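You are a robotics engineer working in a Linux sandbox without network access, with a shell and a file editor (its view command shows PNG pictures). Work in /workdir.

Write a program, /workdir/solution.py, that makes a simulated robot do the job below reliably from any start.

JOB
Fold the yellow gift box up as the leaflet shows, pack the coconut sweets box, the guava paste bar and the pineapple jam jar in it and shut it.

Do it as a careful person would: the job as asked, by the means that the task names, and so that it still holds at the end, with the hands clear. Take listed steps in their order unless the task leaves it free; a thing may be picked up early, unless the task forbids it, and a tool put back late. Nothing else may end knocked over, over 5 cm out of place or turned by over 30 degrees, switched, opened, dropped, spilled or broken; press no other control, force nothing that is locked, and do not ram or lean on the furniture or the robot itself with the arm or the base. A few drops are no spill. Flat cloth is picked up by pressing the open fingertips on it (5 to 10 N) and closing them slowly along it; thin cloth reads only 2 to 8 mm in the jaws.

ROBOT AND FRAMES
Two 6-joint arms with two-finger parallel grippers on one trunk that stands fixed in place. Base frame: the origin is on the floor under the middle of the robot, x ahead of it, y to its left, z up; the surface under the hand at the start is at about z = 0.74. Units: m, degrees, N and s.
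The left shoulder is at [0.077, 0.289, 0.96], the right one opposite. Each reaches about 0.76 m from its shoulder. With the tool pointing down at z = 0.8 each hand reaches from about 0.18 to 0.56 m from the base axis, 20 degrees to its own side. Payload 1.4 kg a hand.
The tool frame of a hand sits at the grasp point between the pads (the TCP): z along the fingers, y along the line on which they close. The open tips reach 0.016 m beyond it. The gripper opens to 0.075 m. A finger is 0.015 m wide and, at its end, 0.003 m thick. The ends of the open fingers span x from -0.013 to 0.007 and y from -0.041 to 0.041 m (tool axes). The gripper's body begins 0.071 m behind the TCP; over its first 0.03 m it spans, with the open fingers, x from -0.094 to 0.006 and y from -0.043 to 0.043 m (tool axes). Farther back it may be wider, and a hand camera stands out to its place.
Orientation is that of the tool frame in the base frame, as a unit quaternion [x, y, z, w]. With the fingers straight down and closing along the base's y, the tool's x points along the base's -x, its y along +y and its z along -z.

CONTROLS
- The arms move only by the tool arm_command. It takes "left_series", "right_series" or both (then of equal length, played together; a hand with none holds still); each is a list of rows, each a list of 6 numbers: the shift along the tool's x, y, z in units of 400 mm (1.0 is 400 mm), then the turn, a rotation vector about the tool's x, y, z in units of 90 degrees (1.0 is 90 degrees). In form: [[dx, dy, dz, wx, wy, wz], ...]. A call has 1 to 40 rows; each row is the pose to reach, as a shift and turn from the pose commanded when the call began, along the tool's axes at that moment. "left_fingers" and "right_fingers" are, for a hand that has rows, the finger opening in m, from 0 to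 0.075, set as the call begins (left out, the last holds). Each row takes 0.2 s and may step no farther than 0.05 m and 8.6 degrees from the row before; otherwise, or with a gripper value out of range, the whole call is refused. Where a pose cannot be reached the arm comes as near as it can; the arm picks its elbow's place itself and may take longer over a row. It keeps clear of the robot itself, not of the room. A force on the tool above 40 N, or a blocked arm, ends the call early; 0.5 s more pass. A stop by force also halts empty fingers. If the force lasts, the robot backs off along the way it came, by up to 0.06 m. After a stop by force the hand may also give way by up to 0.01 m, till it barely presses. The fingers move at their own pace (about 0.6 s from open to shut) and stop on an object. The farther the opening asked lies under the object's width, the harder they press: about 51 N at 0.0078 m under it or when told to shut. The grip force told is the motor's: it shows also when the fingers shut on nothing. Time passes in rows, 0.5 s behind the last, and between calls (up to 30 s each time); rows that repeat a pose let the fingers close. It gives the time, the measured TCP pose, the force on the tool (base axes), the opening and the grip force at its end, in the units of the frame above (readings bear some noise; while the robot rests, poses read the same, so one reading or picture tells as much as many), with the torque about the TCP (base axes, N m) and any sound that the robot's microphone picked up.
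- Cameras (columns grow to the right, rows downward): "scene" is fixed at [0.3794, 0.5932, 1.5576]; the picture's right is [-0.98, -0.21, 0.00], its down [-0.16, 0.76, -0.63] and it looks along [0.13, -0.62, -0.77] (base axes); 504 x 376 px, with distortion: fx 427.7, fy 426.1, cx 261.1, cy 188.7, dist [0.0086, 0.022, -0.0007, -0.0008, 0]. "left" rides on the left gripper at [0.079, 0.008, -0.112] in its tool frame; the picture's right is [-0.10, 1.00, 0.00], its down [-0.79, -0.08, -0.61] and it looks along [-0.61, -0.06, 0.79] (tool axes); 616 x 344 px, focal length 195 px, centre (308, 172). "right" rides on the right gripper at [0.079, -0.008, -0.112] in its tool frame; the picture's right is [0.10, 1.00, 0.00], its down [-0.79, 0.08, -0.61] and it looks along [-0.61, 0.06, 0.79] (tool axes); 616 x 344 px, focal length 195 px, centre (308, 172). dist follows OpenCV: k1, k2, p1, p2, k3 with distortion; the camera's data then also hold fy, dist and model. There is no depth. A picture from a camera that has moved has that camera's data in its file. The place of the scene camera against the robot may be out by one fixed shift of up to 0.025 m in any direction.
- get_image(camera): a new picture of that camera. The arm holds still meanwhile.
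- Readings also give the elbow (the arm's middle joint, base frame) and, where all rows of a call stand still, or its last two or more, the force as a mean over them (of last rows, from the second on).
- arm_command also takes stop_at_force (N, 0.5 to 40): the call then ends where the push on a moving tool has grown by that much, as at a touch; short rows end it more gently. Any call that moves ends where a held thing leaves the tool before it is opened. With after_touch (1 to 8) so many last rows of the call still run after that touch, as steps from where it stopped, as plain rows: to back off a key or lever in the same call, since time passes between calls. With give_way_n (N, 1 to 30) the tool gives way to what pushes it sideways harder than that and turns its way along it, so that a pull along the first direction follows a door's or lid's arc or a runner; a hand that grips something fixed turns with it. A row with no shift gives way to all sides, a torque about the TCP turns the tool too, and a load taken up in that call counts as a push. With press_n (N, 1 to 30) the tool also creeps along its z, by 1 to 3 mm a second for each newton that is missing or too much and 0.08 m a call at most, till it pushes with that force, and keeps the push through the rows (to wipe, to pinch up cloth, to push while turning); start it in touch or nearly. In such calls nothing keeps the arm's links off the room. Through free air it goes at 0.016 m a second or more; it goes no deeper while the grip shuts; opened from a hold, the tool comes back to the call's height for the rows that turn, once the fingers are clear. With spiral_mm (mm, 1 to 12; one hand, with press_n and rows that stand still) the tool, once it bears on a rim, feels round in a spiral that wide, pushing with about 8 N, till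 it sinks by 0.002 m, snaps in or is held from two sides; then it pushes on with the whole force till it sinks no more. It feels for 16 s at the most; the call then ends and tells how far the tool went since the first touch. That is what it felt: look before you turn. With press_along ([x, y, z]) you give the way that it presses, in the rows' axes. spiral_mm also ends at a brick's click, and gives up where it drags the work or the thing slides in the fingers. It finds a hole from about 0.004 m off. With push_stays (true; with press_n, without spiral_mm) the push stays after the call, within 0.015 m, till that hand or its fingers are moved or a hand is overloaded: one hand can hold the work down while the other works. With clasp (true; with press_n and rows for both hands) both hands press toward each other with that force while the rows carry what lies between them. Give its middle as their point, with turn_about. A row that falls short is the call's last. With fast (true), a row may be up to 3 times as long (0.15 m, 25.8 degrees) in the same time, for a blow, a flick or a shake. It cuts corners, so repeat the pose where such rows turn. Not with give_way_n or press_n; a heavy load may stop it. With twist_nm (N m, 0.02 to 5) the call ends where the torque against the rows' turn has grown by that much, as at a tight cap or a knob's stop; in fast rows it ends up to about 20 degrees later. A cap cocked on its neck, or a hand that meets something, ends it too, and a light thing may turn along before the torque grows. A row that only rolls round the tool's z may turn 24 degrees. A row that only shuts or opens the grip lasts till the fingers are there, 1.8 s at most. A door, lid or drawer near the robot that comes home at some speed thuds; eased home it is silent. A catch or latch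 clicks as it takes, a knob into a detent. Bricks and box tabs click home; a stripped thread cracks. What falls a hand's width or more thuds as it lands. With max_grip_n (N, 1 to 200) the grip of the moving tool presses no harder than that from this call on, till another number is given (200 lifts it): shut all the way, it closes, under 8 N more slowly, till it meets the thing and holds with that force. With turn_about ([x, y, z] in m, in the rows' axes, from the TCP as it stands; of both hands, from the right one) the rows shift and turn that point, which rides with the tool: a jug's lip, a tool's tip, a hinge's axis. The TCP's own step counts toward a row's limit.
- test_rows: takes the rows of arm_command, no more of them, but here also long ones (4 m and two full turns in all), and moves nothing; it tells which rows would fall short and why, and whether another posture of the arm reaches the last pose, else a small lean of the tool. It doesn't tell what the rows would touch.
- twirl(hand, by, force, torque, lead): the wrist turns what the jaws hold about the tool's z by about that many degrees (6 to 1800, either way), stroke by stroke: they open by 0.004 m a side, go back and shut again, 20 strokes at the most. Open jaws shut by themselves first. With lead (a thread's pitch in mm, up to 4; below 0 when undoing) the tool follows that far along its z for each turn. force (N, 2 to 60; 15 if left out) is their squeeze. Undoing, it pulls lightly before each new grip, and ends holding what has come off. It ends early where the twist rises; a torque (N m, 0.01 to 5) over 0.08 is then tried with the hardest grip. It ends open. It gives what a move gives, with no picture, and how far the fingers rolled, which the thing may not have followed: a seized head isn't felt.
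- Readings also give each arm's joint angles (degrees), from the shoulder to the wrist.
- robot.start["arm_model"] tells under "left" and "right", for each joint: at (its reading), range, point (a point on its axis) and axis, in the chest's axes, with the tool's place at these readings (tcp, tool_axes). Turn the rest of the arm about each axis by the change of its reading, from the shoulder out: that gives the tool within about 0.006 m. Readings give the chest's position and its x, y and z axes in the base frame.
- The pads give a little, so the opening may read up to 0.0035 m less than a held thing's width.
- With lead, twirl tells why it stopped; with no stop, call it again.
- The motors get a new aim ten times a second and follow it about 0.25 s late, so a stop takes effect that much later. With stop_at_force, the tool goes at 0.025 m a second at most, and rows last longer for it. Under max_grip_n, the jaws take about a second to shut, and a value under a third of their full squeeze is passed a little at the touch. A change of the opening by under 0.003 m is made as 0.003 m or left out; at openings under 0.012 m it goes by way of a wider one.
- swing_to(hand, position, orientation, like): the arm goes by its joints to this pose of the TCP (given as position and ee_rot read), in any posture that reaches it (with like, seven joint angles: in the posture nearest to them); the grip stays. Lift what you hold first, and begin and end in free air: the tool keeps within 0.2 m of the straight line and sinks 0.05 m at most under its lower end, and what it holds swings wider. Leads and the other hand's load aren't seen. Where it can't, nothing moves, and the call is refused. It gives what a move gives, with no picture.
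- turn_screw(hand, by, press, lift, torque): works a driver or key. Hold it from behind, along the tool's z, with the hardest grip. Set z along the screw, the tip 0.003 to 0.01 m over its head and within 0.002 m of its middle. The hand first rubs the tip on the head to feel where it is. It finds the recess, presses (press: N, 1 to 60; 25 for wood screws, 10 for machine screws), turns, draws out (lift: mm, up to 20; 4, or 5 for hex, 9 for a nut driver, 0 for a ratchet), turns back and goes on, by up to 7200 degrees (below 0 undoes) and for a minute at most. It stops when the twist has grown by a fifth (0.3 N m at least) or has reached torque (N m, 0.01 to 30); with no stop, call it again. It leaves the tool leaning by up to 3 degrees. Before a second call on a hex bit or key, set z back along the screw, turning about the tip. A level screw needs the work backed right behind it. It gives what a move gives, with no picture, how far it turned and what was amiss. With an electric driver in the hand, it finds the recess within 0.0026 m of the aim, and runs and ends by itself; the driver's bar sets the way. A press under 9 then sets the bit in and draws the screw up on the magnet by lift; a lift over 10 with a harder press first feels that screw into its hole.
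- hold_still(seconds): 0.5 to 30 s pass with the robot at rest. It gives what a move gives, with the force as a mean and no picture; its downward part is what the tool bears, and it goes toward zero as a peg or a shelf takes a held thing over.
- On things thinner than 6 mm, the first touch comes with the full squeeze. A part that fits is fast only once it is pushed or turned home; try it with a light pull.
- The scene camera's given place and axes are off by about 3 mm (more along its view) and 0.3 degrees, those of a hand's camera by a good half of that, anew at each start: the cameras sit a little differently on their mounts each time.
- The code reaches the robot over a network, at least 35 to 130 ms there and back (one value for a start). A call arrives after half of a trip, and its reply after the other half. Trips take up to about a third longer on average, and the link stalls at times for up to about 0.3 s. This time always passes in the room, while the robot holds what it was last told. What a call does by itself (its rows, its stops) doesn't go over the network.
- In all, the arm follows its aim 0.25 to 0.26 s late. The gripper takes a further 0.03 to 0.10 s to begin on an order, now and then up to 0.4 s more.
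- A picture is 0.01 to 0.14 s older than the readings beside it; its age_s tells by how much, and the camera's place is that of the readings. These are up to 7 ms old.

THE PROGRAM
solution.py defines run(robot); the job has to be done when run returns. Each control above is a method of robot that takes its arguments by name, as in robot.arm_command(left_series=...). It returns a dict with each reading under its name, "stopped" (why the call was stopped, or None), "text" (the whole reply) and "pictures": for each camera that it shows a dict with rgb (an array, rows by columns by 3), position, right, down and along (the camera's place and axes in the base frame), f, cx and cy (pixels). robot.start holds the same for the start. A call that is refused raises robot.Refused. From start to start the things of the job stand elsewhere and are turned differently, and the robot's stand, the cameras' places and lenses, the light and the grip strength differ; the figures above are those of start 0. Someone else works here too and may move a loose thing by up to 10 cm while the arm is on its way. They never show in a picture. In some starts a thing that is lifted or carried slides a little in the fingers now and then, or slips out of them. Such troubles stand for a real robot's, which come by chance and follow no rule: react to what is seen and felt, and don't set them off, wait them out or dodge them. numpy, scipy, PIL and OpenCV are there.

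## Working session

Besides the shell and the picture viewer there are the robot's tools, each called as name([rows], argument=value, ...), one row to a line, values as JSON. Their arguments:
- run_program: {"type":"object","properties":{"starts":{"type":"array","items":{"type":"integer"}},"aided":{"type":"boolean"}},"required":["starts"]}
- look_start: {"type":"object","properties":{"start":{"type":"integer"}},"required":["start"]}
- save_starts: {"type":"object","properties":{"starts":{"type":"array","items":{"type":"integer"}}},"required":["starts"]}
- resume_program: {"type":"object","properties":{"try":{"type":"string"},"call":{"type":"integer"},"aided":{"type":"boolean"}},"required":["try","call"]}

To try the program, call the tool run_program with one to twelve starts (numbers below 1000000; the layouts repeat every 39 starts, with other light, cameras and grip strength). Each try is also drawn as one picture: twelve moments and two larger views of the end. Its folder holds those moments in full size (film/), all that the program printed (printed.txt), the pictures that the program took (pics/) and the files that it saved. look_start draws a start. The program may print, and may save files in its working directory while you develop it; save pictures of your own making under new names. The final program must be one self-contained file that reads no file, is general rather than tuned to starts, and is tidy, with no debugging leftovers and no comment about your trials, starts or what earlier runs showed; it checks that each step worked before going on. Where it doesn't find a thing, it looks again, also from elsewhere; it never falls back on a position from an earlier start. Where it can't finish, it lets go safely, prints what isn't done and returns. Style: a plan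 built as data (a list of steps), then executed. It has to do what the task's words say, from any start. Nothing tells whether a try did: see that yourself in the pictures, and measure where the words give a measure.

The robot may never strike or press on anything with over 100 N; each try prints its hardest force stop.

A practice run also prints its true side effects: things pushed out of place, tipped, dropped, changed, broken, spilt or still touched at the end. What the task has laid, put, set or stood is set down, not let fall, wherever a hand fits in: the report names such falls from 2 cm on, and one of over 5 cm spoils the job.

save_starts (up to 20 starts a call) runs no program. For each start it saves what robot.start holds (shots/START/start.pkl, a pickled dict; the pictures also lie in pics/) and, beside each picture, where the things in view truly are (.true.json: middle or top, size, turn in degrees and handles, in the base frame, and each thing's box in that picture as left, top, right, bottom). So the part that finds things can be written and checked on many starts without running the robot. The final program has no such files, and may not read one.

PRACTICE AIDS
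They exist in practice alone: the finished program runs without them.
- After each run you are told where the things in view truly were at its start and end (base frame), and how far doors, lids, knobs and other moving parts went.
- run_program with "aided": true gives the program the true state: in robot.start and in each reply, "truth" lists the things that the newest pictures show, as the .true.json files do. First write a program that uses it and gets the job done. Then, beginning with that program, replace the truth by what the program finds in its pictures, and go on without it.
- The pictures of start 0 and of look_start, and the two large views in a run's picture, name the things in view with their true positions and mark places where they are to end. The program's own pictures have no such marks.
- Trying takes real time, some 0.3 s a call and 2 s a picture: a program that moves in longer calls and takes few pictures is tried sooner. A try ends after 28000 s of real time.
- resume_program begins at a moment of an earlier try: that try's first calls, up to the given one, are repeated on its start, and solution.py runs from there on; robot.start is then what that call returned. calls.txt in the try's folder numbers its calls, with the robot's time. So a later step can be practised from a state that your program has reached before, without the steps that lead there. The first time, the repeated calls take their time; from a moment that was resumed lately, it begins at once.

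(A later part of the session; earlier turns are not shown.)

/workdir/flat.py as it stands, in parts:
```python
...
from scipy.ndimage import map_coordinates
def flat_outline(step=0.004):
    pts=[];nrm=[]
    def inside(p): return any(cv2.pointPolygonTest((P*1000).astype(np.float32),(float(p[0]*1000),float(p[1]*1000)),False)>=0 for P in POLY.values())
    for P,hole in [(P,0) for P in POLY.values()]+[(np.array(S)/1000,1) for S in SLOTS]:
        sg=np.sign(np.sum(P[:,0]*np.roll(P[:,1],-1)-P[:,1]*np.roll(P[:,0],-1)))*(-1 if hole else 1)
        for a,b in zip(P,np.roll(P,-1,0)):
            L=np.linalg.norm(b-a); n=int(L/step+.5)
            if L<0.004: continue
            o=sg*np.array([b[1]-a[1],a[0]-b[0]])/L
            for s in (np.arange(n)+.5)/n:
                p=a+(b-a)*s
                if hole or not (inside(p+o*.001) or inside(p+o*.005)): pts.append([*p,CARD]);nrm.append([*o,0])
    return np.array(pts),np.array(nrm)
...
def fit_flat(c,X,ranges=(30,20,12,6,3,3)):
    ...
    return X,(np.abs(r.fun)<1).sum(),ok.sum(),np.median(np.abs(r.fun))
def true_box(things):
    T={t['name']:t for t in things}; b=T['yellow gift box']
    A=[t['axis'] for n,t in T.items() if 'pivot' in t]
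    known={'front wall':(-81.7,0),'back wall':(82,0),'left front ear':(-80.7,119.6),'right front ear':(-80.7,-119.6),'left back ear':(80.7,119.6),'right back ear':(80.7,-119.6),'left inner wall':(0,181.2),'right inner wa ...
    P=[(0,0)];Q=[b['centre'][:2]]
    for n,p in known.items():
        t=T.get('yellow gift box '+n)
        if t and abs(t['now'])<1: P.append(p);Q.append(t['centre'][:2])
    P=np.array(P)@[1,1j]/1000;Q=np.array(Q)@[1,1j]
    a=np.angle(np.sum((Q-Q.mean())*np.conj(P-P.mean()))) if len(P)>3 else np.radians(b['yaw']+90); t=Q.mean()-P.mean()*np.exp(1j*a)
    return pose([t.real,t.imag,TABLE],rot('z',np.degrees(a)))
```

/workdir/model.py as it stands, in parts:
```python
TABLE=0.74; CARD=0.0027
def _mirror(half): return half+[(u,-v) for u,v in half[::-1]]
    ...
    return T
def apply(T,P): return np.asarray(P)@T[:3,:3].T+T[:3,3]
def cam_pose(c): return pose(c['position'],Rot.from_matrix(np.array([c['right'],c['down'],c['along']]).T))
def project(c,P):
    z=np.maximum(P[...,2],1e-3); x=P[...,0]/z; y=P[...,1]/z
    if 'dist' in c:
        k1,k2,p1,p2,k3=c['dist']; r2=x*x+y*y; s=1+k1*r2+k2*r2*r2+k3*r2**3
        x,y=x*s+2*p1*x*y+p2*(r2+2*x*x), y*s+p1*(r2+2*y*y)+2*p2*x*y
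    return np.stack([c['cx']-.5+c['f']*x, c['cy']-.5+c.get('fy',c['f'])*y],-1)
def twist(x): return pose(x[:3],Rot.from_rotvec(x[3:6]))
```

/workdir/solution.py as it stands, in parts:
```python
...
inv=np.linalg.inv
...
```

```bash
cd /workdir; mkdir -p src; cat > src/a_geom.py <<'E'
import cv2
import numpy as np
from numpy.linalg import inv, norm
from scipy.ndimage import map_coordinates
from scipy.optimize import least_squares
from scipy.spatial.transform import Rotation

HANDS = ("left", "right")
TABLE = 0.74


# ---------------------------------------------------------------- geometry

def unit(v):
    v = np.asarray(v, float)
    return v / (norm(v, axis=-1, keepdims=True) + 1e-12)


def pose(p=(0, 0, 0), R=np.eye(3)):
    T = np.eye(4)
    T[:3, :3], T[:3, 3] = R, p
    return T


def spin(w):
    return cv2.Rodrigues(np.array(w, float))[0]


def rot(axis, degrees):
    axis = {"x": (1, 0, 0), "y": (0, 1, 0), "z": (0, 0, 1)}[axis] if isinstance(axis, str) else axis
    return spin(np.radians(degrees) * unit(axis))


def rotvec(R):
    return Rotation.from_matrix(R[:3, :3]).as_rotvec()


def twist(x):
    return pose(x[:3], spin(x[3:6]))


def apply(T, points):
    return np.asarray(points) @ T[:3, :3].T + T[:3, 3]


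def between(A, B, s):
    return pose(A[:3, 3] + s * (B[:3, 3] - A[:3, 3]), A[:3, :3] @ spin(s * rotvec(A[:3, :3].T @ B[:3, :3])))


def gap(A, B):
    return norm(A[:3, 3] - B[:3, 3]), np.degrees(norm(rotvec(A[:3, :3].T @ B[:3, :3])))


def on_table(x, y, yaw):
    return pose((x, y, TABLE), spin((0, 0, yaw)))


def planar(T):
    return np.array([T[0, 3], T[1, 3], np.arctan2(T[1, 0], T[0, 0])])


def cs(degrees):
    return np.cos(np.radians(degrees)), np.sin(np.radians(degrees))


E
cat > src/c_arm.py <<'E'
# ---------------------------------------------------------------- arms

JOINTS = [0, 1, 3, 4, 5, 6]
FRICTION = np.radians([0.31, 1.2, 0.85, 0.70, 0.74, 0.68])
PLAY = np.radians([0.18, 0.0, 0.0, 0.0, 0.06, 0.08])
TIP = np.array([0.0, 0.0, 0.016])


class Trouble(Exception):
    """A step can't be carried out."""


class Arm:
    """Kinematics of one arm, with the joint errors that the cameras have measured."""

    def __init__(self, start, hand):
        model = start["arm_model"][hand]
        chest = pose(start["chest position"], np.array(start["chest axes"]).T)
        self.hand = hand
        self.q0 = np.radians(model["at"])[JOINTS]
        self.limits = np.radians(model["range"])[JOINTS]
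        self.points = apply(chest, np.array(model["point"])[JOINTS])
        self.axes = unit(np.array(model["axis"])[JOINTS] @ chest[:3, :3].T)
        self.home = chest @ pose(model["tcp"], Rotation.from_matrix(np.array(model["tool_axes"]).T).as_matrix())
        self.errors = np.zeros(14)
        self.way = np.zeros(6)
        self.read(start)
        self.command = self.chain(self.q)[0]
        self.goal = self.pose()

    def chain(self, q):
        R, t = np.eye(3), np.zeros(3)
        points, axes = np.empty((6, 3)), np.empty((6, 3))
        for i in range(6):
            points[i], axes[i] = R @ self.points[i] + t, R @ self.axes[i]
            R = R @ spin(self.axes[i] * (q[i] - self.q0[i]))
            t = points[i] - R @ self.points[i]
        return pose(t, R) @ self.home, points, axes

    def solve(self, goal, q):
        """Joint angles for a pose, and whether they reach it."""
        q = np.array(q, float)
        for _ in range(40):
            T, points, axes = self.chain(q)
            miss = np.r_[goal[:3, 3] - T[:3, 3], rotvec(goal[:3, :3] @ T[:3, :3].T)]
            if np.abs(miss).max() < 3e-5:
                return q, True
            J = np.vstack([np.cross(axes, T[:3, 3] - points).T, axes.T])
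            dq = np.linalg.solve(J.T @ J + 1e-5 * np.eye(6), J.T @ miss)
            q += dq * min(1.0, 0.3 / np.abs(dq).max())
        return q, False

    def read(self, reply):
        T = pose(reply[self.hand + "_position"], Rotation.from_quat(reply[self.hand + "_ee_rot"]).as_matrix())
        self.q = self.solve(T, np.radians(reply[self.hand + "_joint angles"])[JOINTS])[0]
        self.width = reply[self.hand + "_gripper_width"]

    def bias(self, q, way, errors=None):
        """How far the links stand from the motors' readings: offsets, play and the wrist's sag."""
        errors = self.errors if errors is None else errors
        T, points, axes = self.chain(q)
        load = np.sum(np.cross(apply(T, (-0.04, 0, -0.1)) - points[3:5], (0, 0, -9.0)) * axes[3:5], axis=1)
        return errors[:6] - PLAY * way + np.r_[0, 0, 0, (errors[6:8] + [0.008, 0]) * load, 0]

    def pose(self):
        return self.chain(self.q + self.bias(self.q, self.way))[0]

    def motor_path(self, poses):
        """Commanded poses that make the tool follow these true poses despite the joints' friction."""
        q, way, commands = self.q.copy(), self.way.copy(), []
        link = q + self.bias(q, way)
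        for goal in poses:
            link, reached = self.solve(goal, link)
            want = link - self.bias(link - self.errors[:6], way)
            moving = np.abs(want - q) > np.radians(0.1)
            way = np.where(moving, np.sign(want - q), way)
            q = np.where(moving, want, q)
            aim = q + FRICTION * way
            if not reached or np.any(np.abs(aim - self.limits.mean(1)) > np.diff(self.limits)[:, 0] / 2 - 0.01):
                raise Trouble(f"the {self.hand} arm can't reach {np.round(goal[:3, 3], 3)} {np.degrees(aim).round()}")
            commands.append(self.chain(aim)[0])
        return commands, way


class Rig:
    """Both arms, their cameras and the link to the robot."""

    def __init__(self, robot):
        self.robot = robot
        self.reply = robot.start
        self.arm = {h: Arm(robot.start, h) for h in HANDS}

    def take(self, reply):
        self.reply = reply
        for arm in self.arm.values():
            arm.read(reply)

    def move(self, left=None, right=None, step=0.025, turn=5.0, hold=0, fingers=None, **options):
        """Take the hands through true poses, in step with each other."""
        fingers = fingers or {}
        paths = {h: [p] if isinstance(p, np.ndarray) else list(p)
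                 for h, p in zip(HANDS, (left, right)) if p is not None}
        count = max(map(len, paths.values()), default=0)
        paths = {h: [self.arm[h].goal] + p + p[-1:] * (count - len(p)) for h, p in paths.items()}
        poses = {h: [] for h in paths}
        for i in range(count):
            far, round_ = np.max([gap(p[i], p[i + 1]) for p in paths.values()], axis=0)
            n = max(1, int(np.ceil(max(far / step, round_ / turn))))
            for h, p in paths.items():
                poses[h] += [between(p[i], p[i + 1], (k + 1) / n) for k in range(n)]
        plans = {h: self.arm[h].motor_path(p) for h, p in poses.items()}
        hands = sorted(set(paths) | set(fingers))
        rows = [{h: self.arm[h].command for h in hands}]
        for i in range(max(map(len, poses.values()), default=0)):
            last, new = rows[-1], {h: plans[h][0][i] if h in plans else rows[0][h] for h in hands}
            far, round_ = np.max([gap(last[h], new[h]) for h in hands], axis=0)
            n = max(1, int(np.ceil(max(far / 0.048, round_ / 8.3))))
            rows += [{h: between(last[h], new[h], (k + 1) / n) for h in hands} for k in range(n)]
        rows = rows[1:] + rows[-1:] * (hold if count else max(hold, 1))
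        for h in paths:
            self.arm[h].goal, self.arm[h].way = paths[h][-1], plans[h][1]
        while rows:
            n = next((i for i, row in enumerate(rows)
                      if i == 40 or any(gap(self.arm[h].command, row[h])[1] > 160 for h in hands)), len(rows))
            call = {h + "_fingers": float(w) for h, w in fingers.items()}
            for h in hands:
                steps = [inv(self.arm[h].command) @ row[h] for row in rows[:n]]
                call[h + "_series"] = [np.r_[D[:3, 3] / 0.4, rotvec(D) / (np.pi / 2)].tolist() for D in steps]
                self.arm[h].command = rows[n - 1][h]
            rows = rows[n:]
            self.take(self.robot.arm_command(**call, **options))
            if self.reply["stopped"] or "out of reach" in self.reply["text"]:
                for h in hands:
                    arm = self.arm[h]
                    arm.command, arm.goal = arm.chain(arm.q)[0], arm.pose()
                return False
        return True

    def settle(self, *hands, within=0.002, tries=2):
        """Correct what the hands have fallen short of their goals in free air."""
        for _ in range(tries):
            off = {h: self.arm[h].goal for h in hands if gap(self.arm[h].goal, self.arm[h].pose())[0] > within}
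            if not off:
                return
            self.move(**off, hold=1)

    def picture(self, camera):
        return self.robot.get_image(camera=camera)["pictures"][camera]


E
cat > src/z_dev.py <<'E'
# ---- development aids
import pickle, time
np.set_printoptions(precision=4, suppress=True, linewidth=200)
DOWN = np.diag([-1., 1, -1])
def diff(A,B): return np.round(np.r_[(A[:3,3]-B[:3,3])*1000, np.degrees(rotvec(A[:3,:3]@B[:3,:3].T))],1)
class Spy:
    def __init__(s,robot): s.robot=robot; s.start=robot.start; s.Refused=robot.Refused; s.log=[]; s.n=0; s.last=robot.start; s.rig=None; s.marks={}
    def __getattr__(s,name):
        def call(**kw):
            r=getattr(s.robot,name)(**kw); s.n+=1
            if r.get('truth') is not None: s.last=r
            e=dict(n=s.n,name=name,r={k:v for k,v in r.items() if k!='text'},kw={k:v for k,v in kw.items() if not k.endswith('series')})
            if s.rig: e['arm']={h:dict(command=a.command,goal=a.goal,errors=a.errors.copy(),way=a.way,q=a.q) for h,a in s.rig.arm.items()}
            s.log.append(e)
            extra=[l for l in r['text'].split('\n') if not l.startswith(('t:','left_','right_','chest','left joints','right joints','taken'))]
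            if extra or r['stopped']: print('  !',s.n,r['stopped'],extra)
            return r
        return call
    def things(s): return {t['name'].replace('yellow gift box ','').replace('yellow gift box','box'):t for t in s.last.get('truth') or []}
    def angles(s,tag=''):
        T=s.things(); b=T.get('box',{})
        print(s.n,tag,b.get('centre'),b.get('yaw'),b.get('tilt'),' '.join(''.join(w[0] for w in k.split())+'=%.0f'%t['now'] for k,t in sorted(T.items()) if 'now' in t))
    def mark(s,name,state):
        s.marks[name]=(s.n,pickle.dumps(state)); print('MARK',name,s.n)
    def save(s): pickle.dump(s.log,open('log.pkl','wb')); pickle.dump(s.marks,open('marks.pkl','wb'))
def true_box(things):
    T={t['name']:t for t in things}; b=T['yellow gift box']
    known={'front wall':(-56.5,0),'back wall':(56.5,0),'left outer wall':(0,98.2),'right outer wall':(0,-98.2)}
    flat={'left inner wall':(0,156.2),'right inner wall':(0,-156.2),'left wall top':(0,149.3),'right wall top':(0,-149.3),'left front ear':(-82.7,95),'right front ear':(-82.7,-95),'left back ear':(82.7,95),'right back ear':(82.7,-95)}
    P=[(0,0)];Q=[b['centre'][:2]]
    for n,p in {**known,**flat}.items():
        t=T.get('yellow gift box '+n)
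        if t and t['pivot'][2]<0.743 and (n in known or abs(t['now'])<1): P.append(p);Q.append(t['pivot'][:2])
    P=np.array(P)@[1,1j]/1000;Q=np.array(Q)@[1,1j]
    a=np.angle(np.sum((Q-Q.mean())*np.conj(P-P.mean()))) if len(P)>6 else np.radians(b['yaw']+90); t=Q.mean()-P.mean()*np.exp(1j*a)
    return on_table(t.real,t.imag,a)
E
python3 - <<'E'
m=open('/workdir/model.py').read().replace('TABLE=0.74; ','')
m=m[:m.index('def apply')]+m[m.index('def cam_pose'):m.index('def twist')]
m=m.replace("Rot.from_matrix(np.array([c['right'],c['down'],c['along']]).T)","Rotation.from_matrix(np.array([c['right'],c['down'],c['along']]).T).as_matrix()")
f=open('/workdir/flat.py').read(); f=f[f.index('def flat_outline'):f.index('def true_box')]
open('/workdir/src/b_model.py','w').write(m+f)
E
cat > src/d_cal.py <<'E'
def tool(tip, lean=0., heading=0., roll=0.):
    """Hand pose with its fingertips at tip (mm), leaning toward a heading, and rolled about the fingers."""
    R = rot("z", heading) @ rot("y", -lean) @ np.diag([-1., 1, -1]) @ rot("z", -roll)
    return pose(np.array(tip) / 1000 - R @ TIP, R)

def mount(rig, hand):
    c = rig.robot.start["pictures"][hand] if not hasattr(rig,'mounts') else None
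    arm = rig.arm[hand]
    return inv(arm.chain(arm.q0)[0]) @ cam_pose(c)

def calibrate(rig, B):
    M = {h: mount(rig, h) for h in HANDS}
    views = []
    for (u, v, z, lean, heading, roll) in ((20,130,100,10,-20,-40),(-40,110,60,20,-20,40),(90,110,70,15,-30,-50),(-20,120,70,35,-30,0)):
        P = {}
        for h, s in zip(HANDS, (1, -1)):
            p = apply(B, np.array([u, 0, z]) / 1000) + [0, s * v / 1000, 0]
            P[h] = tool(p * 1000, lean + (s < 0) * 10, heading * s + (s < 0) * 20, roll * s)
        rig.move(**P, hold=2)
        for h in HANDS:
            c = rig.picture(h); arm = rig.arm[h]
            X, n, m, res = fit_flat(c, inv(arm.pose() @ M[h]) @ B)
            print(h, n, m, diff(arm.pose(), arm.goal))
            if n > 100: views.append((h, arm.q.copy(), arm.way.copy(), X))
    pts = np.array([[-.1, .15, 0], [-.1, -.15, 0], [.2, 0, 0]])
    def f(x):
        E = {"left": x[:14], "right": x[14:28]}; Bx = on_table(*x[28:]); r = []
        for h, q, way, X in views:
            arm = rig.arm[h]; T = arm.chain(q + arm.bias(q, way, E[h]))[0]
            D = inv(T) @ Bx @ inv(X) @ inv(M[h] @ twist(E[h][8:]))
            r.append(np.r_[D[:3, 3] / .001, rotvec(D) / .003])
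        sig = np.r_[np.radians([.7, 1, 1, 2, 2, 2, .7, .5]), [.002] * 3, [.003] * 3]
        return np.r_[np.ravel(r), x[:14] / sig, x[14:28] / sig]
    r = least_squares(f, np.r_[np.zeros(28), planar(B)], x_scale=.01)
    print('cal rms', np.sqrt(np.mean(r.fun[:-28] ** 2)), np.degrees(r.x[:8]).round(1), np.degrees(r.x[14:22]).round(1), r.x[8:11], r.x[22:25], diff(on_table(*r.x[28:]), B))
    rig.mount = {}
    for h, e in zip(HANDS, (r.x[:14], r.x[14:28])):
        rig.arm[h].errors = e; rig.arm[h].goal = rig.arm[h].pose(); rig.mount[h] = M[h] @ twist(e[8:])
    return on_table(*r.x[28:])
E
cat > e3.py <<'E'
def run(robot):
    spy=Spy(robot); rig=Rig(spy); spy.rig=rig
    try:
        B=calibrate(rig,true_box(robot.start['truth']))
        rig.move(fingers={'left':0,'right':0},hold=3)
        spy.mark('cal',(rig.arm,rig.mount,B))
        def tip(h): return (apply(inv(B)@rig.arm[h].pose(),TIP)*1000).round(1)
        rig.move(left=B@tool((-125,40,40),25,0),right=B@tool((10,-40,30),35,50)); print(tip('left'),tip('right'))
        rig.settle(*HANDS); print(tip('left'),tip('right'))
        rig.move(left=B@tool((-125,40,-2),25,0),right=B@tool((10,-40,-8),35,50),step=.01); print(tip('left'),tip('right'))
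        rig.picture('left')
        rig.move(left=B@tool((-102,40,-1),25,0),step=.004); print(tip('left'),tip('right')); spy.angles()
        rig.picture('left')
        for a in (10,20,40,60,80,95,60,30):
            c,s=cs(a); rig.move(left=B@tool((-56.5-45*c,40,45*s),25,0),step=.004); print(tip('left'),tip('right')); spy.angles(a)
            if a in(20,95): rig.picture('left')
        rig.move(left=B@tool((-130,40,30),25,0),step=.01);spy.angles('free')
        rig.picture('left');rig.picture('scene');spy.angles('free')
    finally: spy.save()
E
cat > mk <<'E'
#!/bin/bash
cd /workdir; cat src/*.py "$@" > solution.py; python3 -m py_compile solution.py; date
E
chmod +x mk; ./mk e3.py
```

```text
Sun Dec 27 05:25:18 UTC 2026
```

run_program(starts=[7], aided=true)

```text
start 7: the program crashed; ended at 21 s after 13 calls; force stops 0; side effects: none; picture: runs/006_start7/film.png
truly, at the start (base frame, m): yellow gift box middle [0.481, 0.098, 0.741], turned -84.0 degrees; coconut sweets box middle [0.59, -0.188, 0.765], turned -86.0 degrees; yellow gift box inside top [0.485, 0.099, 0.743], turned -84.0 degrees; guava paste bar middle [0.505, -0.188, 0.762], turned -86.0 degrees; pineapple jam jar middle [0.423, -0.189, 0.769], turned -89.0 degrees; yellow gift box front wall middle [0.399, 0.09, 0.741], turned to 0.0 degrees (shut 90.0, open 0.0); yellow gift box left front ear middle [0.389, 0.209, 0.741], turned to -0.0 degrees (shut 90.0, open 0.0); yellow gift box right front ear middle [0.412, -0.029, 0.741], turned to -0.0 degrees (shut 90.0, open 0.0); yellow gift box left outer wall middle [0.469, 0.222, 0.741], turned to -0.0 degrees (shut 90.0, open 0.0); yellow gift box left wall top middle [0.466, 0.25, 0.741], turned to 0.0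 degrees (shut 90.0, open 0.0); sweets board middle [0.505, -0.188, 0.745], turned -89.0 degrees; yellow gift box left inner wall middle [0.463, 0.278, 0.741], turned to 0.0 degrees (shut 90.0, open 0.0); yellow gift box right inner wall middle [0.498, -0.082, 0.741], turned to 0.0 degrees (shut 90.0, open 0.0); yellow gift box right outer wall middle [0.493, -0.025, 0.741], turned to -0.0 degrees (shut 90.0, open 0.0); yellow gift box right wall top middle [0.496, -0.054, 0.741], turned to 0.0 degrees (shut 90.0, open 0.0); yellow gift box back wall middle [0.563, 0.106, 0.741], turned to -0.0 degrees (shut 90.0, open 0.0)
truly, at the end (base frame, m): yellow gift box middle [0.481, 0.098, 0.741], turned -84.0 degrees; coconut sweets box middle [0.59, -0.188, 0.765], turned -86.0 degrees; yellow gift box inside top [0.485, 0.099, 0.743], turned -84.0 degrees; guava paste bar middle [0.505, -0.188, 0.762], turned -86.0 degrees; pineapple jam jar middle [0.423, -0.189, 0.769], turned -89.0 degrees; yellow gift box left outer wall middle [0.469, 0.222, 0.741], turned to -0.0 degrees (shut 90.0, open 0.0); yellow gift box left wall top middle [0.466, 0.25, 0.741], turned to 0.0 degrees (shut 90.0, open 0.0); yellow gift box right front ear middle [0.412, -0.029, 0.741], turned to -0.0 degrees (shut 90.0, open 0.0); yellow gift box right outer wall middle [0.493, -0.025, 0.741], turned to -0.0 degrees (shut 90.0, open 0.0); yellow gift box right wall top middle [0.496, -0.054, 0.741], turned to 0.0 degrees (shut 90.0, open 0.0); yellow gift box left inner wall middle [0.463, 0.278, 0.741], turned to 0.0 degrees (shut 90.0, open 0.0); yellow gift box right inner wall middle [0.498, -0.082, 0.741], turned to 0.0 degrees (shut 90.0, open 0.0); yellow gift box left front ear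 middle [0.389, 0.209, 0.741], turned to -0.0 degrees (shut 90.0, open 0.0); yellow gift box left back ear middle [0.55, 0.225, 0.741], turned to 0.0 degrees (shut 90.0, open 0.0); yellow gift box right back ear middle [0.573, -0.013, 0.741], turned to 0.0 degrees (shut 90.0, open 0.0); yellow gift box front wall middle [0.399, 0.09, 0.741], turned to 0.0 degrees (shut 90.0, open 0.0)
truly, parts that move: yellow gift box front wall turns from 90 (shut) to 0 (open) degrees: 0 at the start, 0 to 0 on the way, 0 at the end; yellow gift box left front ear turns from 90 (shut) to 0 (open) degrees: -0 at the start, -0 to -0 on the way, -0 at the end; yellow gift box right front ear turns from 90 (shut) to 0 (open) degrees: -0 at the start, -0 to -0 on the way, -0 at the end; yellow gift box left outer wall turns from 90 (shut) to 0 (open) degrees: -0 at the start, -0 to -0 on the way, -0 at the end; yellow gift box left wall top turns from 90 (shut) to 0 (open) degrees: 0 at the start, 0 to 0 on the way, 0 at the end; yellow gift box left inner wall turns from 90 (shut) to 0 (open) degrees: 0 at the start, 0 to 0 on the way, 0 at the end; yellow gift box right inner wall turns from 90 (shut) to 0 (open) degrees: 0 at the start, 0 to 0 on the way, 0 at the end; yellow gift box right outer wall turns from 90 (shut) to 0 (open) degrees: -0 at the start, -0 to -0 on the way, -0 at the end
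left 284 303 [-2.  -0.  -2.6 -0.1  0.1  0. ]
right 292 303 [-1.7 -0.5  0.1  0.1  0.3 -0. ]
left 271 281 [-1.1  0.2 -0.4  0.2  0.1  0.2]
right 355 369 [-1.7 -2.6 -3.2 -0.7  0.4 -0. ]
left 271 290 [-0.8  0.9 -0.3 -0.1  0.3  0.1]
right 290 300 [-0.6  2.6  2.1  0.6  0.   0.1]
left 291 310 [-1.7 -0.2 -0.5  0.1  0.1  0.2]
right 328 346 [-1.  -1.5 -3.6 -0.4  0.7 -0.2]
cal rms 0.401745875376617 [-0.5  0.5 -0.5  1.  -0.4  2.3 -0.1  0. ] [ 0.3 -0.1  0.2 -0.1  0.9  0.5 -0.1 -0. ] [0.0005 0.0012 0.001 ] [ 0.0004  0.0014 -0.0009] [-1.2  0.7  0.   0.   0.   0.2]
Traceback (most recent call last):
  File "solution.py", line 364, in run
    spy.mark('cal',(rig.arm,rig.mount,B))
    ~~~~~~~~^^^^^^^^^^^^^^^^^^^^^^^^^^^^^
  File "solution.py", line 346, in mark
    s.marks[name]=(s.n,pickle.dumps(state)); print('MARK',name,s.n)
                       ~~~~~~~~~~~~^^^^^^^
_pickle.PicklingError: Can't pickle <class '<run_path>.Arm'>: import of module '<run_path>' failed
```

```bash
cd /workdir; cat >> src/z_dev.py <<'E'
def freeze(rig,**kw):
    return dict(arm={h:dict(a.__dict__) for h,a in rig.arm.items()},rig={k:v for k,v in rig.__dict__.items() if k not in('robot','reply','arm')},**kw)
def thaw(spy,run,name):
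    n,blob=pickle.load(open(f'/workdir/runs/{run}/marks.pkl','rb'))[name]; S=pickle.loads(blob)
    rig=Rig.__new__(Rig); rig.robot=spy; rig.reply=spy.start; rig.__dict__.update(S['rig']); rig.arm={}
    for h,d in S['arm'].items(): rig.arm[h]=Arm.__new__(Arm); rig.arm[h].__dict__.update(d)
    rig.take(spy.start); spy.n=n; spy.rig=rig
    return rig,S
E
sed -i "s/spy.mark('cal',(rig.arm,rig.mount,B))/spy.mark('cal',freeze(rig,B=B))/" e3.py; sed -i "/print(h, n, m, diff/d" src/d_cal.py; ./mk e3.py
```

```text
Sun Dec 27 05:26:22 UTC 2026
```

run_program(starts=[7], aided=true)

```text
start 7: the program ran to its end; ended at 43 s after 32 calls; force stops 0; side effects: sweets box is still touched; picture: runs/007_start7/film.png
truly, at the start (base frame, m): yellow gift box middle [0.481, 0.098, 0.741], turned -84.0 degrees; coconut sweets box middle [0.59, -0.188, 0.765], turned -86.0 degrees; yellow gift box inside top [0.485, 0.099, 0.743], turned -84.0 degrees; guava paste bar middle [0.505, -0.188, 0.762], turned -86.0 degrees; pineapple jam jar middle [0.423, -0.189, 0.769], turned -89.0 degrees; yellow gift box front wall middle [0.399, 0.09, 0.741], turned to 0.0 degrees (shut 90.0, open 0.0); yellow gift box left front ear middle [0.389, 0.209, 0.741], turned to -0.0 degrees (shut 90.0, open 0.0); yellow gift box right front ear middle [0.412, -0.029, 0.741], turned to -0.0 degrees (shut 90.0, open 0.0); yellow gift box left outer wall middle [0.469, 0.222, 0.741], turned to -0.0 degrees (shut 90.0, open 0.0); yellow gift box left wall top middle [0.466, 0.25, 0.741], turned to 0.0 degrees (shut 90.0, open 0.0); sweets board middle [0.505, -0.188, 0.745], turned -89.0 degrees; yellow gift box left inner wall middle [0.463, 0.278, 0.741], turned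 to 0.0 degrees (shut 90.0, open 0.0); yellow gift box right inner wall middle [0.498, -0.082, 0.741], turned to 0.0 degrees (shut 90.0, open 0.0); yellow gift box right outer wall middle [0.493, -0.025, 0.741], turned to -0.0 degrees (shut 90.0, open 0.0); yellow gift box right wall top middle [0.496, -0.054, 0.741], turned to 0.0 degrees (shut 90.0, open 0.0); yellow gift box back wall middle [0.563, 0.106, 0.741], turned to -0.0 degrees (shut 90.0, open 0.0)
truly, at the end (base frame, m): yellow gift box middle [0.485, 0.102, 0.741], turned -84.0 degrees; coconut sweets box middle [0.59, -0.188, 0.765], turned -86.0 degrees; yellow gift box inside top [0.489, 0.102, 0.743], turned -84.0 degrees; guava paste bar middle [0.505, -0.188, 0.762], turned -86.0 degrees; pineapple jam jar middle [0.423, -0.189, 0.769], turned -89.0 degrees; yellow gift box right outer wall middle [0.497, -0.022, 0.741], turned to 0.0 degrees (shut 90.0, open 0.0); yellow gift box front wall middle [0.403, 0.094, 0.742], turned to 0.0 degrees (shut 90.0, open 0.0); yellow gift box back wall middle [0.566, 0.11, 0.741], turned to 0.0 degrees (shut 90.0, open 0.0); yellow gift box right back ear middle [0.577, -0.009, 0.742], turned to 0.0 degrees (shut 90.0, open 0.0); yellow gift box left front ear middle [0.393, 0.213, 0.742], turned to 0.0 degrees (shut 90.0, open 0.0); yellow gift box right wall top middle [0.5, -0.05, 0.742], turned to -0.0 degrees (shut 90.0, open 0.0); yellow gift box right front ear middle [0.416, -0.025, 0.742], turned to 0.0 degrees (shut 90.0, open 0.0); yellow gift box right inner wall middle [0.502, -0.079, 0.742], turned to -0.0 degrees (shut 90.0, open 0.0); yellow gift box lid middle [0.646, 0.118, 0.742], turned to -0.0 degrees (shut 90.0, open 0.0); yellow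 gift box left outer wall middle [0.472, 0.225, 0.741], turned to 0.0 degrees (shut 90.0, open 0.0); yellow gift box right lid wing middle [0.658, 0.013, 0.742], turned to 0.0 degrees (shut 90.0, open 0.0)
truly, parts that move: yellow gift box front wall turns from 90 (shut) to 0 (open) degrees: 0 at the start, 0 to 0 on the way, 0 at the end; yellow gift box left front ear turns from 90 (shut) to 0 (open) degrees: -0 at the start, -0 to -0 on the way, 0 at the end; yellow gift box right front ear turns from 90 (shut) to 0 (open) degrees: -0 at the start, -0 to -0 on the way, 0 at the end; yellow gift box left outer wall turns from 90 (shut) to 0 (open) degrees: -0 at the start, -0 to -0 on the way, 0 at the end; yellow gift box left wall top turns from 90 (shut) to 0 (open) degrees: 0 at the start, 0 to 0 on the way, -0 at the end; yellow gift box left inner wall turns from 90 (shut) to 0 (open) degrees: 0 at the start, 0 to 0 on the way, -0 at the end; yellow gift box right inner wall turns from 90 (shut) to 0 (open) degrees: 0 at the start, 0 to 0 on the way, -0 at the end; yellow gift box right outer wall turns from 90 (shut) to 0 (open) degrees: -0 at the start, -0 to -0 on the way, 0 at the end
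cal rms 0.34503654568364484 [-0.5  0.5 -0.5  1.  -0.4  2.3 -0.3  0. ] [ 0.3 -0.1  0.3 -0.1  0.9  0.6 -0.1 -0.1] [0.0006 0.0012 0.001 ] [ 0.0005  0.0014 -0.0008] [-1.4  1.   0.   0.   0.   0.1]
MARK cal 13
[-127.8   39.9   36.3] [ 13.7 -36.9  33.5]
[-126.5   39.9   39.4] [  9.8 -39.8  31.1]
[-129.8   44.4    1.8] [ 13.4 -36.3   6.6]
[-128.2   45.     1.3] [ 14.4 -35.6   6.3]
18  [0.484, 0.101, 0.741] -84.0 0 bw=0 fw=0 lfe=0 low=0 l=0 rbe=0 rfe=0 riw=-0 rlw=0 row=0 rwt=-0
[-104.1   43.5    8.7] [ 14.7 -35.3   6.5]
20 10 [0.484, 0.101, 0.741] -84.0 0 bw=0 fw=0 lfe=0 low=0 lwt=-0 l=-0 rbe=0 rfe=0 riw=-0 row=0 rwt=-0
[-97.7  39.2  16.9] [ 14.8 -35.3   6.4]
21 20 [0.484, 0.101, 0.741] -84.0 0 bw=0 fw=0 lfe=0 low=0 lwt=-0 l=-0 rbe=0 rfe=0 riw=-0 row=0 rwt=-0
[-91.4  39.8  28.3] [ 14.8 -35.3   6.4]
23 40 [0.484, 0.101, 0.741] -84.0 0 bw=0 fw=0 lfe=0 low=0 lwt=-0 l=-0 rbe=0 rfe=0 riw=-0 row=0 rwt=-0
[-78.5  39.6  39.4] [ 14.9 -35.2   6.4]
24 60 [0.484, 0.101, 0.741] -84.0 0 bw=0 fw=0 lfe=0 low=0 lwt=-0 l=-0 rbe=0 rfe=0 riw=-0 row=0 rwt=-0
[-65.7  40.3  43.1] [ 14.9 -35.2   6.4]
25 80 [0.484, 0.102, 0.741] -84.0 0 bw=0 fw=0 lfe=0 low=0 lwt=-0 l=-0 rbe=0 rfe=0 riw=-0 row=0 rwt=-0
[-54.6  40.2  42.6] [ 14.9 -35.2   6.4]
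26 95 [0.484, 0.102, 0.741] -84.0 0 bw=0 fw=0 lfe=0 low=0 lwt=-0 l=-0 rbe=0 rfe=0 riw=-0 row=0 rwt=-0
[-80.5  40.9  37.5] [ 14.9 -35.    6.6]
28 60 [0.484, 0.102, 0.741] -84.0 0 bw=0 fw=0 lfe=0 low=0 lwt=-0 l=-0 rbe=0 rfe=0 riw=-0 rlw=0 row=0 rwt=-0
[-97.6  41.3  19.9] [ 14.9 -35.    6.6]
29 30 [0.485, 0.102, 0.741] -84.0 0 bw=0 fw=0 lfe=0 low=0 lwt=-0 l=-0 rbe=0 rfe=0 riw=-0 rlw=0 row=0 rwt=-0
30 free [0.485, 0.102, 0.741] -84.0 0 bw=0 fw=0 lbe=0 lfe=0 low=0 l=-0 rbe=0 rfe=0 riw=-0 rlw=0 row=0 rwt=-0
32 free [0.485, 0.102, 0.741] -84.0 0 bw=0 fw=0 lfe=0 low=0 l=-0 rbe=0 rfe=0 riw=-0 rlw=0 row=0 rwt=-0
```

```bash
cd /workdir; cat > e4.py <<'E'
def run(robot):
    spy=Spy(robot); rig,S=thaw(spy,'007_start7','cal'); B=S['B']
    try:
        def tip(h): return (apply(inv(B)@rig.arm[h].pose(),TIP)*1000).round(1)
        def rep(t=''): print(tip('left'),tip('right'),rig.reply['left_wrist_force'],rig.reply['right_wrist_force'],end=' '); spy.angles(t)
        L=-5
        rig.move(left=B@tool((-118,40,20),L,0),right=B@tool((10,-40,20),25,50)); rig.settle(*HANDS); rep()
        rig.move(left=B@tool((-118,40,1),L,0),right=B@tool((10,-40,-6),25,50),step=.01); rep()
        for u in (-112,-106,-100):
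            rig.move(left=B@tool((u,40,0),L,0),step=.004); rep(u)
        rig.picture('left')
        for a in (10,20,40,60,80,95,60,30):
            c,s=cs(a); rig.move(left=B@tool((-59.5-42*c,40,42*s),L,0),step=.004); rep(a)
            if a in(20,95): rig.picture('left')
        rig.move(left=B@tool((-130,40,30),L,0),step=.01);rep('free')
        rig.picture('left');rig.picture('scene');spy.angles('free')
    finally: spy.save()
E
sed -i "s/' '.join(''.join(w\[0\] for w in k.split())+'=%.0f'%t\['now'\] for k,t in sorted(T.items()) if 'now' in t))/' '.join(''.join(w[0] for w in k.split())+'=%.0f'%t['now'] for k,t in sorted(T.items()) if abs(t.get('now',0))>1.5))/" src/z_dev.py; ./mk e4.py
```

```text
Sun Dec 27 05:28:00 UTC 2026
```

resume_program(try="007_start7", call=13, aided=true)

```text
start 7: the program ran to its end; ended at 36 s after 19 calls; force stops 0; side effects: none; picture: runs/008_start7/film.png
truly, at the start (base frame, m): yellow gift box middle [0.481, 0.098, 0.741], turned -84.0 degrees; coconut sweets box middle [0.59, -0.188, 0.765], turned -86.0 degrees; yellow gift box inside top [0.485, 0.099, 0.743], turned -84.0 degrees; guava paste bar middle [0.505, -0.188, 0.762], turned -86.0 degrees; pineapple jam jar middle [0.423, -0.189, 0.769], turned -89.0 degrees; yellow gift box front wall middle [0.399, 0.09, 0.741], turned to 0.0 degrees (shut 90.0, open 0.0); yellow gift box left front ear middle [0.389, 0.209, 0.741], turned to -0.0 degrees (shut 90.0, open 0.0); yellow gift box right front ear middle [0.412, -0.029, 0.741], turned to -0.0 degrees (shut 90.0, open 0.0); yellow gift box left outer wall middle [0.469, 0.222, 0.741], turned to -0.0 degrees (shut 90.0, open 0.0); yellow gift box left wall top middle [0.466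, 0.25, 0.741], turned to 0.0 degrees (shut 90.0, open 0.0); sweets board middle [0.505, -0.188, 0.745], turned -89.0 degrees; yellow gift box left inner wall middle [0.463, 0.278, 0.741], turned to 0.0 degrees (shut 90.0, open 0.0); yellow gift box right inner wall middle [0.498, -0.082, 0.741], turned to 0.0 degrees (shut 90.0, open 0.0); yellow gift box right outer wall middle [0.493, -0.025, 0.741], turned to -0.0 degrees (shut 90.0, open 0.0); yellow gift box right wall top middle [0.496, -0.054, 0.741], turned to 0.0 degrees (shut 90.0, open 0.0); yellow gift box back wall middle [0.563, 0.106, 0.741], turned to -0.0 degrees (shut 90.0, open 0.0)
truly, at the end (base frame, m): yellow gift box middle [0.481, 0.098, 0.741], turned -84.0 degrees; coconut sweets box middle [0.59, -0.188, 0.765], turned -86.0 degrees; yellow gift box inside top [0.485, 0.099, 0.743], turned -84.0 degrees; guava paste bar middle [0.505, -0.188, 0.762], turned -86.0 degrees; pineapple jam jar middle [0.423, -0.189, 0.769], turned -89.0 degrees; yellow gift box front wall middle [0.399, 0.09, 0.741], turned to 0.0 degrees (shut 90.0, open 0.0); yellow gift box right outer wall middle [0.493, -0.025, 0.741], turned to -0.0 degrees (shut 90.0, open 0.0); yellow gift box left front ear middle [0.389, 0.209, 0.741], turned to -0.0 degrees (shut 90.0, open 0.0); yellow gift box back wall middle [0.563, 0.106, 0.741], turned to -0.0 degrees (shut 90.0, open 0.0); yellow gift box right wall top middle [0.496, -0.054, 0.741], turned to 0.0 degrees (shut 90.0, open 0.0); yellow gift box right back ear middle [0.573, -0.013, 0.741], turned to 0.0 degrees (shut 90.0, open 0.0); yellow gift box right front ear middle [0.412, -0.029, 0.741], turned to -0.0 degrees (shut 90.0, open 0.0); yellow gift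 box left outer wall middle [0.469, 0.222, 0.741], turned to -0.0 degrees (shut 90.0, open 0.0); yellow gift box right inner wall middle [0.498, -0.082, 0.741], turned to 0.0 degrees (shut 90.0, open 0.0); yellow gift box left wall top middle [0.466, 0.25, 0.741], turned to 0.0 degrees (shut 90.0, open 0.0); yellow gift box left inner wall middle [0.463, 0.278, 0.741], turned to 0.0 degrees (shut 90.0, open 0.0)
truly, parts that move: yellow gift box front wall turns from 90 (shut) to 0 (open) degrees: 0 at the start, 0 to 0 on the way, 0 at the end; yellow gift box left front ear turns from 90 (shut) to 0 (open) degrees: -0 at the start, -0 to -0 on the way, -0 at the end; yellow gift box right front ear turns from 90 (shut) to 0 (open) degrees: -0 at the start, -0 to -0 on the way, -0 at the end; yellow gift box left outer wall turns from 90 (shut) to 0 (open) degrees: -0 at the start, -0 to -0 on the way, -0 at the end; yellow gift box left wall top turns from 90 (shut) to 0 (open) degrees: 0 at the start, 0 to 0 on the way, 0 at the end; yellow gift box left inner wall turns from 90 (shut) to 0 (open) degrees: 0 at the start, 0 to 0 on the way, 0 at the end; yellow gift box right inner wall turns from 90 (shut) to 0 (open) degrees: 0 at the start, 0 to 0 on the way, 0 at the end; yellow gift box right outer wall turns from 90 (shut) to 0 (open) degrees: -0 at the start, -0 to -0 on the way, -0 at the end
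degrees)', 'stops so far: 1']
[-107.    51.2   23.7] [  5.6 -47.7  25.5] [-0.1, 0.0, -0.3] [0.4, 0.3, 1.1] 20 10 [0.481, 0.098, 0.741] -84.0 0 
  ! 21 None ['left hand out of reach, approached as far as the arm can: row 1 (row 1: the arm would meet the other arm; short by 0.008 m and 2.0 degrees)', 'stops so far: 1']
[-107.    51.2   23.7] [  5.6 -47.7  25.5] [0.0, 0.3, -0.5] [0.4, -0.8, 0.6] 21 20 [0.481, 0.098, 0.741] -84.0 0 
  ! 23 None ['left hand out of reach, approached as far as the arm can: row 1 (row 1: the arm would meet the other arm; short by 0.006 m and 2.0 degrees)', 'stops so far: 1']
[-108.2   49.4   23.7] [  5.6 -47.7  25.5] [0.1, 0.6, 0.5] [0.5, 0.1, 0.5] 23 40 [0.481, 0.098, 0.741] -84.0 0 
  ! 24 None ['left hand out of reach, approached as far as the arm can: row 2 (row 2: the arm would meet the other arm; short by 0.006 m and 3.0 degrees)', 'stops so far: 1']
[-108.2   49.4   23.7] [  5.6 -47.7  25.4] [-0.3, -0.3, -0.1] [-0.3, -0.6, 0.7] 24 60 [0.481, 0.098, 0.741] -84.0 0 
  ! 25 None ['left hand out of reach, approached as far as the arm can: row 1 (row 1: the arm would meet the other arm; short by 0.004 m and 2.0 degrees)', 'stops so far: 1']
[-108.2   49.3   23.7] [  5.6 -47.7  25.4] [0.1, 0.4, -0.1] [-0.4, -0.8, 0.4] 25 80 [0.481, 0.098, 0.741] -84.0 0 
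  ! 26 None ['left hand out of reach, approached as far as the arm can: row 1 (row 1: the arm would meet the other arm; short by 0.004 m and 2.0 degrees)', 'stops so far: 1']
[-108.2   49.3   23.6] [  5.5 -47.7  25.4] [-0.4, 0.1, 1.1] [0.1, 0.4, 0.2] 26 95 [0.481, 0.098, 0.741] -84.0 0 
  ! 28 None ['left hand out of reach, approached as far as the arm can: row 1 (row 1: the arm would meet the other arm; short by 0.003 m and 2.0 degrees)', 'stops so far: 1']
[-108.2   49.3   23.6] [  5.5 -47.7  25.4] [-0.3, 0.0, 0.1] [0.7, 0.0, -0.6] 28 60 [0.481, 0.098, 0.741] -84.0 0 
  ! 29 None ['left hand out of reach, approached as far as the arm can: row 1 (row 1: the arm would meet the other arm; short by 0.005 m and 3.0 degrees)', 'stops so far: 1']
[-108.2   49.3   23.6] [  5.5 -47.7  25.4] [-0.5, 0.6, 1.1] [-0.3, -0.7, 0.4] 29 30 [0.481, 0.098, 0.741] -84.0 0 
  ! 30 None ['left hand out of reach, approached as far as the arm can: row 1 (row 1: the arm would meet the other arm; short by 0.012 m and 3.0 degrees)', 'stops so far: 1']
[-107.    51.1   23.6] [  5.5 -47.7  25.4] [-0.6, -0.1, 1.1] [-0.5, 0.4, 0.2] 30 free [0.481, 0.098, 0.741] -84.0 0 
32 free [0.481, 0.098, 0.741] -84.0 0
```

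```bash
cd /workdir
cat > e5.py <<'E'
def run(robot):
    spy=Spy(robot); rig,S=thaw(spy,'007_start7','cal'); B=S['B']
    try:
        rig.move(left=tool((400,120,830),0,0,0),right=tool((400,-70,940),50,85))
        for roll in (-80,-40,0,50,100):
            rig.move(left=tool((400,120,830),0,roll,0),turn=7); rig.picture('right')
        rig.move(fingers={'left':0.075},hold=3);rig.picture('right');rig.picture('left');rig.picture('scene')
    finally: spy.save()
E
./mk e5.py
```

```text
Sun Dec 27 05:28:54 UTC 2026
```

resume_program(try="007_start7", call=13)

```text
start 7: the program crashed; ended at 34 s after 9 calls; force stops 0; side effects: none; picture: runs/009_start7/film.png
truly, at the start (base frame, m): yellow gift box middle [0.481, 0.098, 0.741], turned -84.0 degrees; coconut sweets box middle [0.59, -0.188, 0.765], turned -86.0 degrees; yellow gift box inside top [0.485, 0.099, 0.743], turned -84.0 degrees; guava paste bar middle [0.505, -0.188, 0.762], turned -86.0 degrees; pineapple jam jar middle [0.423, -0.189, 0.769], turned -89.0 degrees; yellow gift box front wall middle [0.399, 0.09, 0.741], turned to 0.0 degrees (shut 90.0, open 0.0); yellow gift box left front ear middle [0.389, 0.209, 0.741], turned to -0.0 degrees (shut 90.0, open 0.0); yellow gift box right front ear middle [0.412, -0.029, 0.741], turned to -0.0 degrees (shut 90.0, open 0.0); yellow gift box left outer wall middle [0.469, 0.222, 0.741], turned to -0.0 degrees (shut 90.0, open 0.0); yellow gift box left wall top middle [0.466, 0.25, 0.741], turned to 0.0 degrees (shut 90.0, open 0.0); sweets board middle [0.505, -0.188, 0.745], turned -89.0 degrees; yellow gift box left inner wall middle [0.463, 0.278, 0.741], turned to 0.0 degrees (shut 90.0, open 0.0); yellow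 gift box right inner wall middle [0.498, -0.082, 0.741], turned to 0.0 degrees (shut 90.0, open 0.0); yellow gift box right outer wall middle [0.493, -0.025, 0.741], turned to -0.0 degrees (shut 90.0, open 0.0); yellow gift box right wall top middle [0.496, -0.054, 0.741], turned to 0.0 degrees (shut 90.0, open 0.0); yellow gift box back wall middle [0.563, 0.106, 0.741], turned to -0.0 degrees (shut 90.0, open 0.0)
truly, at the end (base frame, m): yellow gift box middle [0.481, 0.098, 0.741], turned -84.0 degrees; coconut sweets box middle [0.59, -0.188, 0.765], turned -86.0 degrees; yellow gift box inside top [0.485, 0.099, 0.743], turned -84.0 degrees; guava paste bar middle [0.505, -0.188, 0.762], turned -86.0 degrees; pineapple jam jar middle [0.423, -0.189, 0.769], turned -89.0 degrees; yellow gift box front wall middle [0.399, 0.09, 0.741], turned to 0.0 degrees (shut 90.0, open 0.0); yellow gift box left front ear middle [0.389, 0.209, 0.741], turned to -0.0 degrees (shut 90.0, open 0.0); yellow gift box left outer wall middle [0.469, 0.222, 0.741], turned to -0.0 degrees (shut 90.0, open 0.0); yellow gift box left wall top middle [0.466, 0.25, 0.741], turned to 0.0 degrees (shut 90.0, open 0.0); yellow gift box right front ear middle [0.412, -0.029, 0.741], turned to -0.0 degrees (shut 90.0, open 0.0); yellow gift box back wall middle [0.563, 0.106, 0.741], turned to -0.0 degrees (shut 90.0, open 0.0); yellow gift box left inner wall middle [0.463, 0.278, 0.741], turned to 0.0 degrees (shut 90.0, open 0.0); yellow gift box right outer wall middle [0.493, -0.025, 0.741], turned to -0.0 degrees (shut 90.0, open 0.0); yellow gift box left back ear middle [0.55, 0.225, 0.741], turned to 0.0 degrees (shut 90.0, open 0.0); yellow gift box right wall top middle [0.496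, -0.054, 0.741], turned to 0.0 degrees (shut 90.0, open 0.0); yellow gift box right inner wall middle [0.498, -0.082, 0.741], turned to 0.0 degrees (shut 90.0, open 0.0)
truly, parts that move: yellow gift box front wall turns from 90 (shut) to 0 (open) degrees: 0 at the start, 0 to 0 on the way, 0 at the end; yellow gift box left front ear turns from 90 (shut) to 0 (open) degrees: -0 at the start, -0 to -0 on the way, -0 at the end; yellow gift box right front ear turns from 90 (shut) to 0 (open) degrees: -0 at the start, -0 to -0 on the way, -0 at the end; yellow gift box left outer wall turns from 90 (shut) to 0 (open) degrees: -0 at the start, -0 to -0 on the way, -0 at the end; yellow gift box left wall top turns from 90 (shut) to 0 (open) degrees: 0 at the start, 0 to 0 on the way, 0 at the end; yellow gift box left inner wall turns from 90 (shut) to 0 (open) degrees: 0 at the start, 0 to 0 on the way, 0 at the end; yellow gift box right inner wall turns from 90 (shut) to 0 (open) degrees: 0 at the start, 0 to 0 on the way, 0 at the end; yellow gift box right outer wall turns from 90 (shut) to 0 (open) degrees: -0 at the start, -0 to -0 on the way, -0 at the end
Traceback (most recent call last):
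  File "solution.py", line 371, in run
    rig.move(left=tool((400,120,830),0,roll,0),turn=7); rig.picture('right')
    ~~~~~~~~^^^^^^^^^^^^^^^^^^^^^^^^^^^^^^^^^^^^^^^^^^
  File "solution.py", line 244, in move
    plans = {h: self.arm[h].motor_path(p) for h, p in poses.items()}
                ~~~~~~~~~~~~~~~~~~~~~~^^^
  File "solution.py", line 213, in motor_path
    raise Trouble(f"the {self.hand} arm can't reach {np.round(goal[:3, 3], 3)} {np.degrees(aim).round()}")
<run_path>.Trouble: the left arm can't reach [0.4   0.12  0.846] [ 23.  24. 106.  48.  91. 121.]
```

```bash
cd /workdir; cat > a6.py <<'E'
import glob
exec(''.join(open(f).read() for f in sorted(glob.glob('src/*.py'))))
L=pickle.load(open('runs/009_start7/log.pkl','rb'))
class R: start=pickle.load(open('shots/7/start.pkl','rb')); Refused=None
spy=Spy(R); rig,S=thaw(spy,'007_start7','cal')
ims=[]
for i,e in enumerate(L):
    if e['name']!='get_image': continue
    P={}
    for h in HANDS:
        a=rig.arm[h]; a.q=e['arm'][h]['q']; a.way=e['arm'][h]['way']; P[h]=a.pose()
    c=e['r']['pictures']['right']; X=inv(P['right']@rig.mount['right'])@P['left']
    print(inv(X)[:3,3])
    if len(ims) in (0,2):
        pass
    k=len(ims); S_=2500
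    a=np.arange(-.16,.16,1/S_); z=np.arange(-.33,.04,1/S_); A,Z=np.meshgrid(a,z)
    P3=np.stack([A*0-0.02,A,Z],-1) if k==0 else np.stack([A,A*0,Z],-1)
    px=project(c,apply(X,P3)).astype(np.float32); im=cv2.remap(c['rgb'],px[...,0],px[...,1],cv2.INTER_CUBIC)
    im=(255*(im/255)**.55).astype(np.uint8)[...,::-1].copy()
    for t in range(-160,161,20):
        x=int((t/1000+.16)*S_); cv2.line(im,(x,0),(x,2000),(255,120,0) if t else (0,0,255),1); cv2.putText(im,str(t),(x+2,12),0,.4,(0,0,200))
    for t in range(-320,41,20):
        y=int((t/1000+.33)*S_); cv2.line(im,(0,y),(2000,y),(255,120,0) if t else (0,0,255),1); cv2.putText(im,str(t),(2,y-2),0,.4,(0,0,200))
    ims.append(im)
cv2.imwrite('v/m1.png',np.hstack([ims[0],ims[2]]))
E
python3 a6.py
```

```text
[-0.3322 -0.0753 -0.1172]
[-0.222  -0.2592 -0.1204]
[-0.0026 -0.3428 -0.1213]
[ 0.2572 -0.2234 -0.119 ]
```

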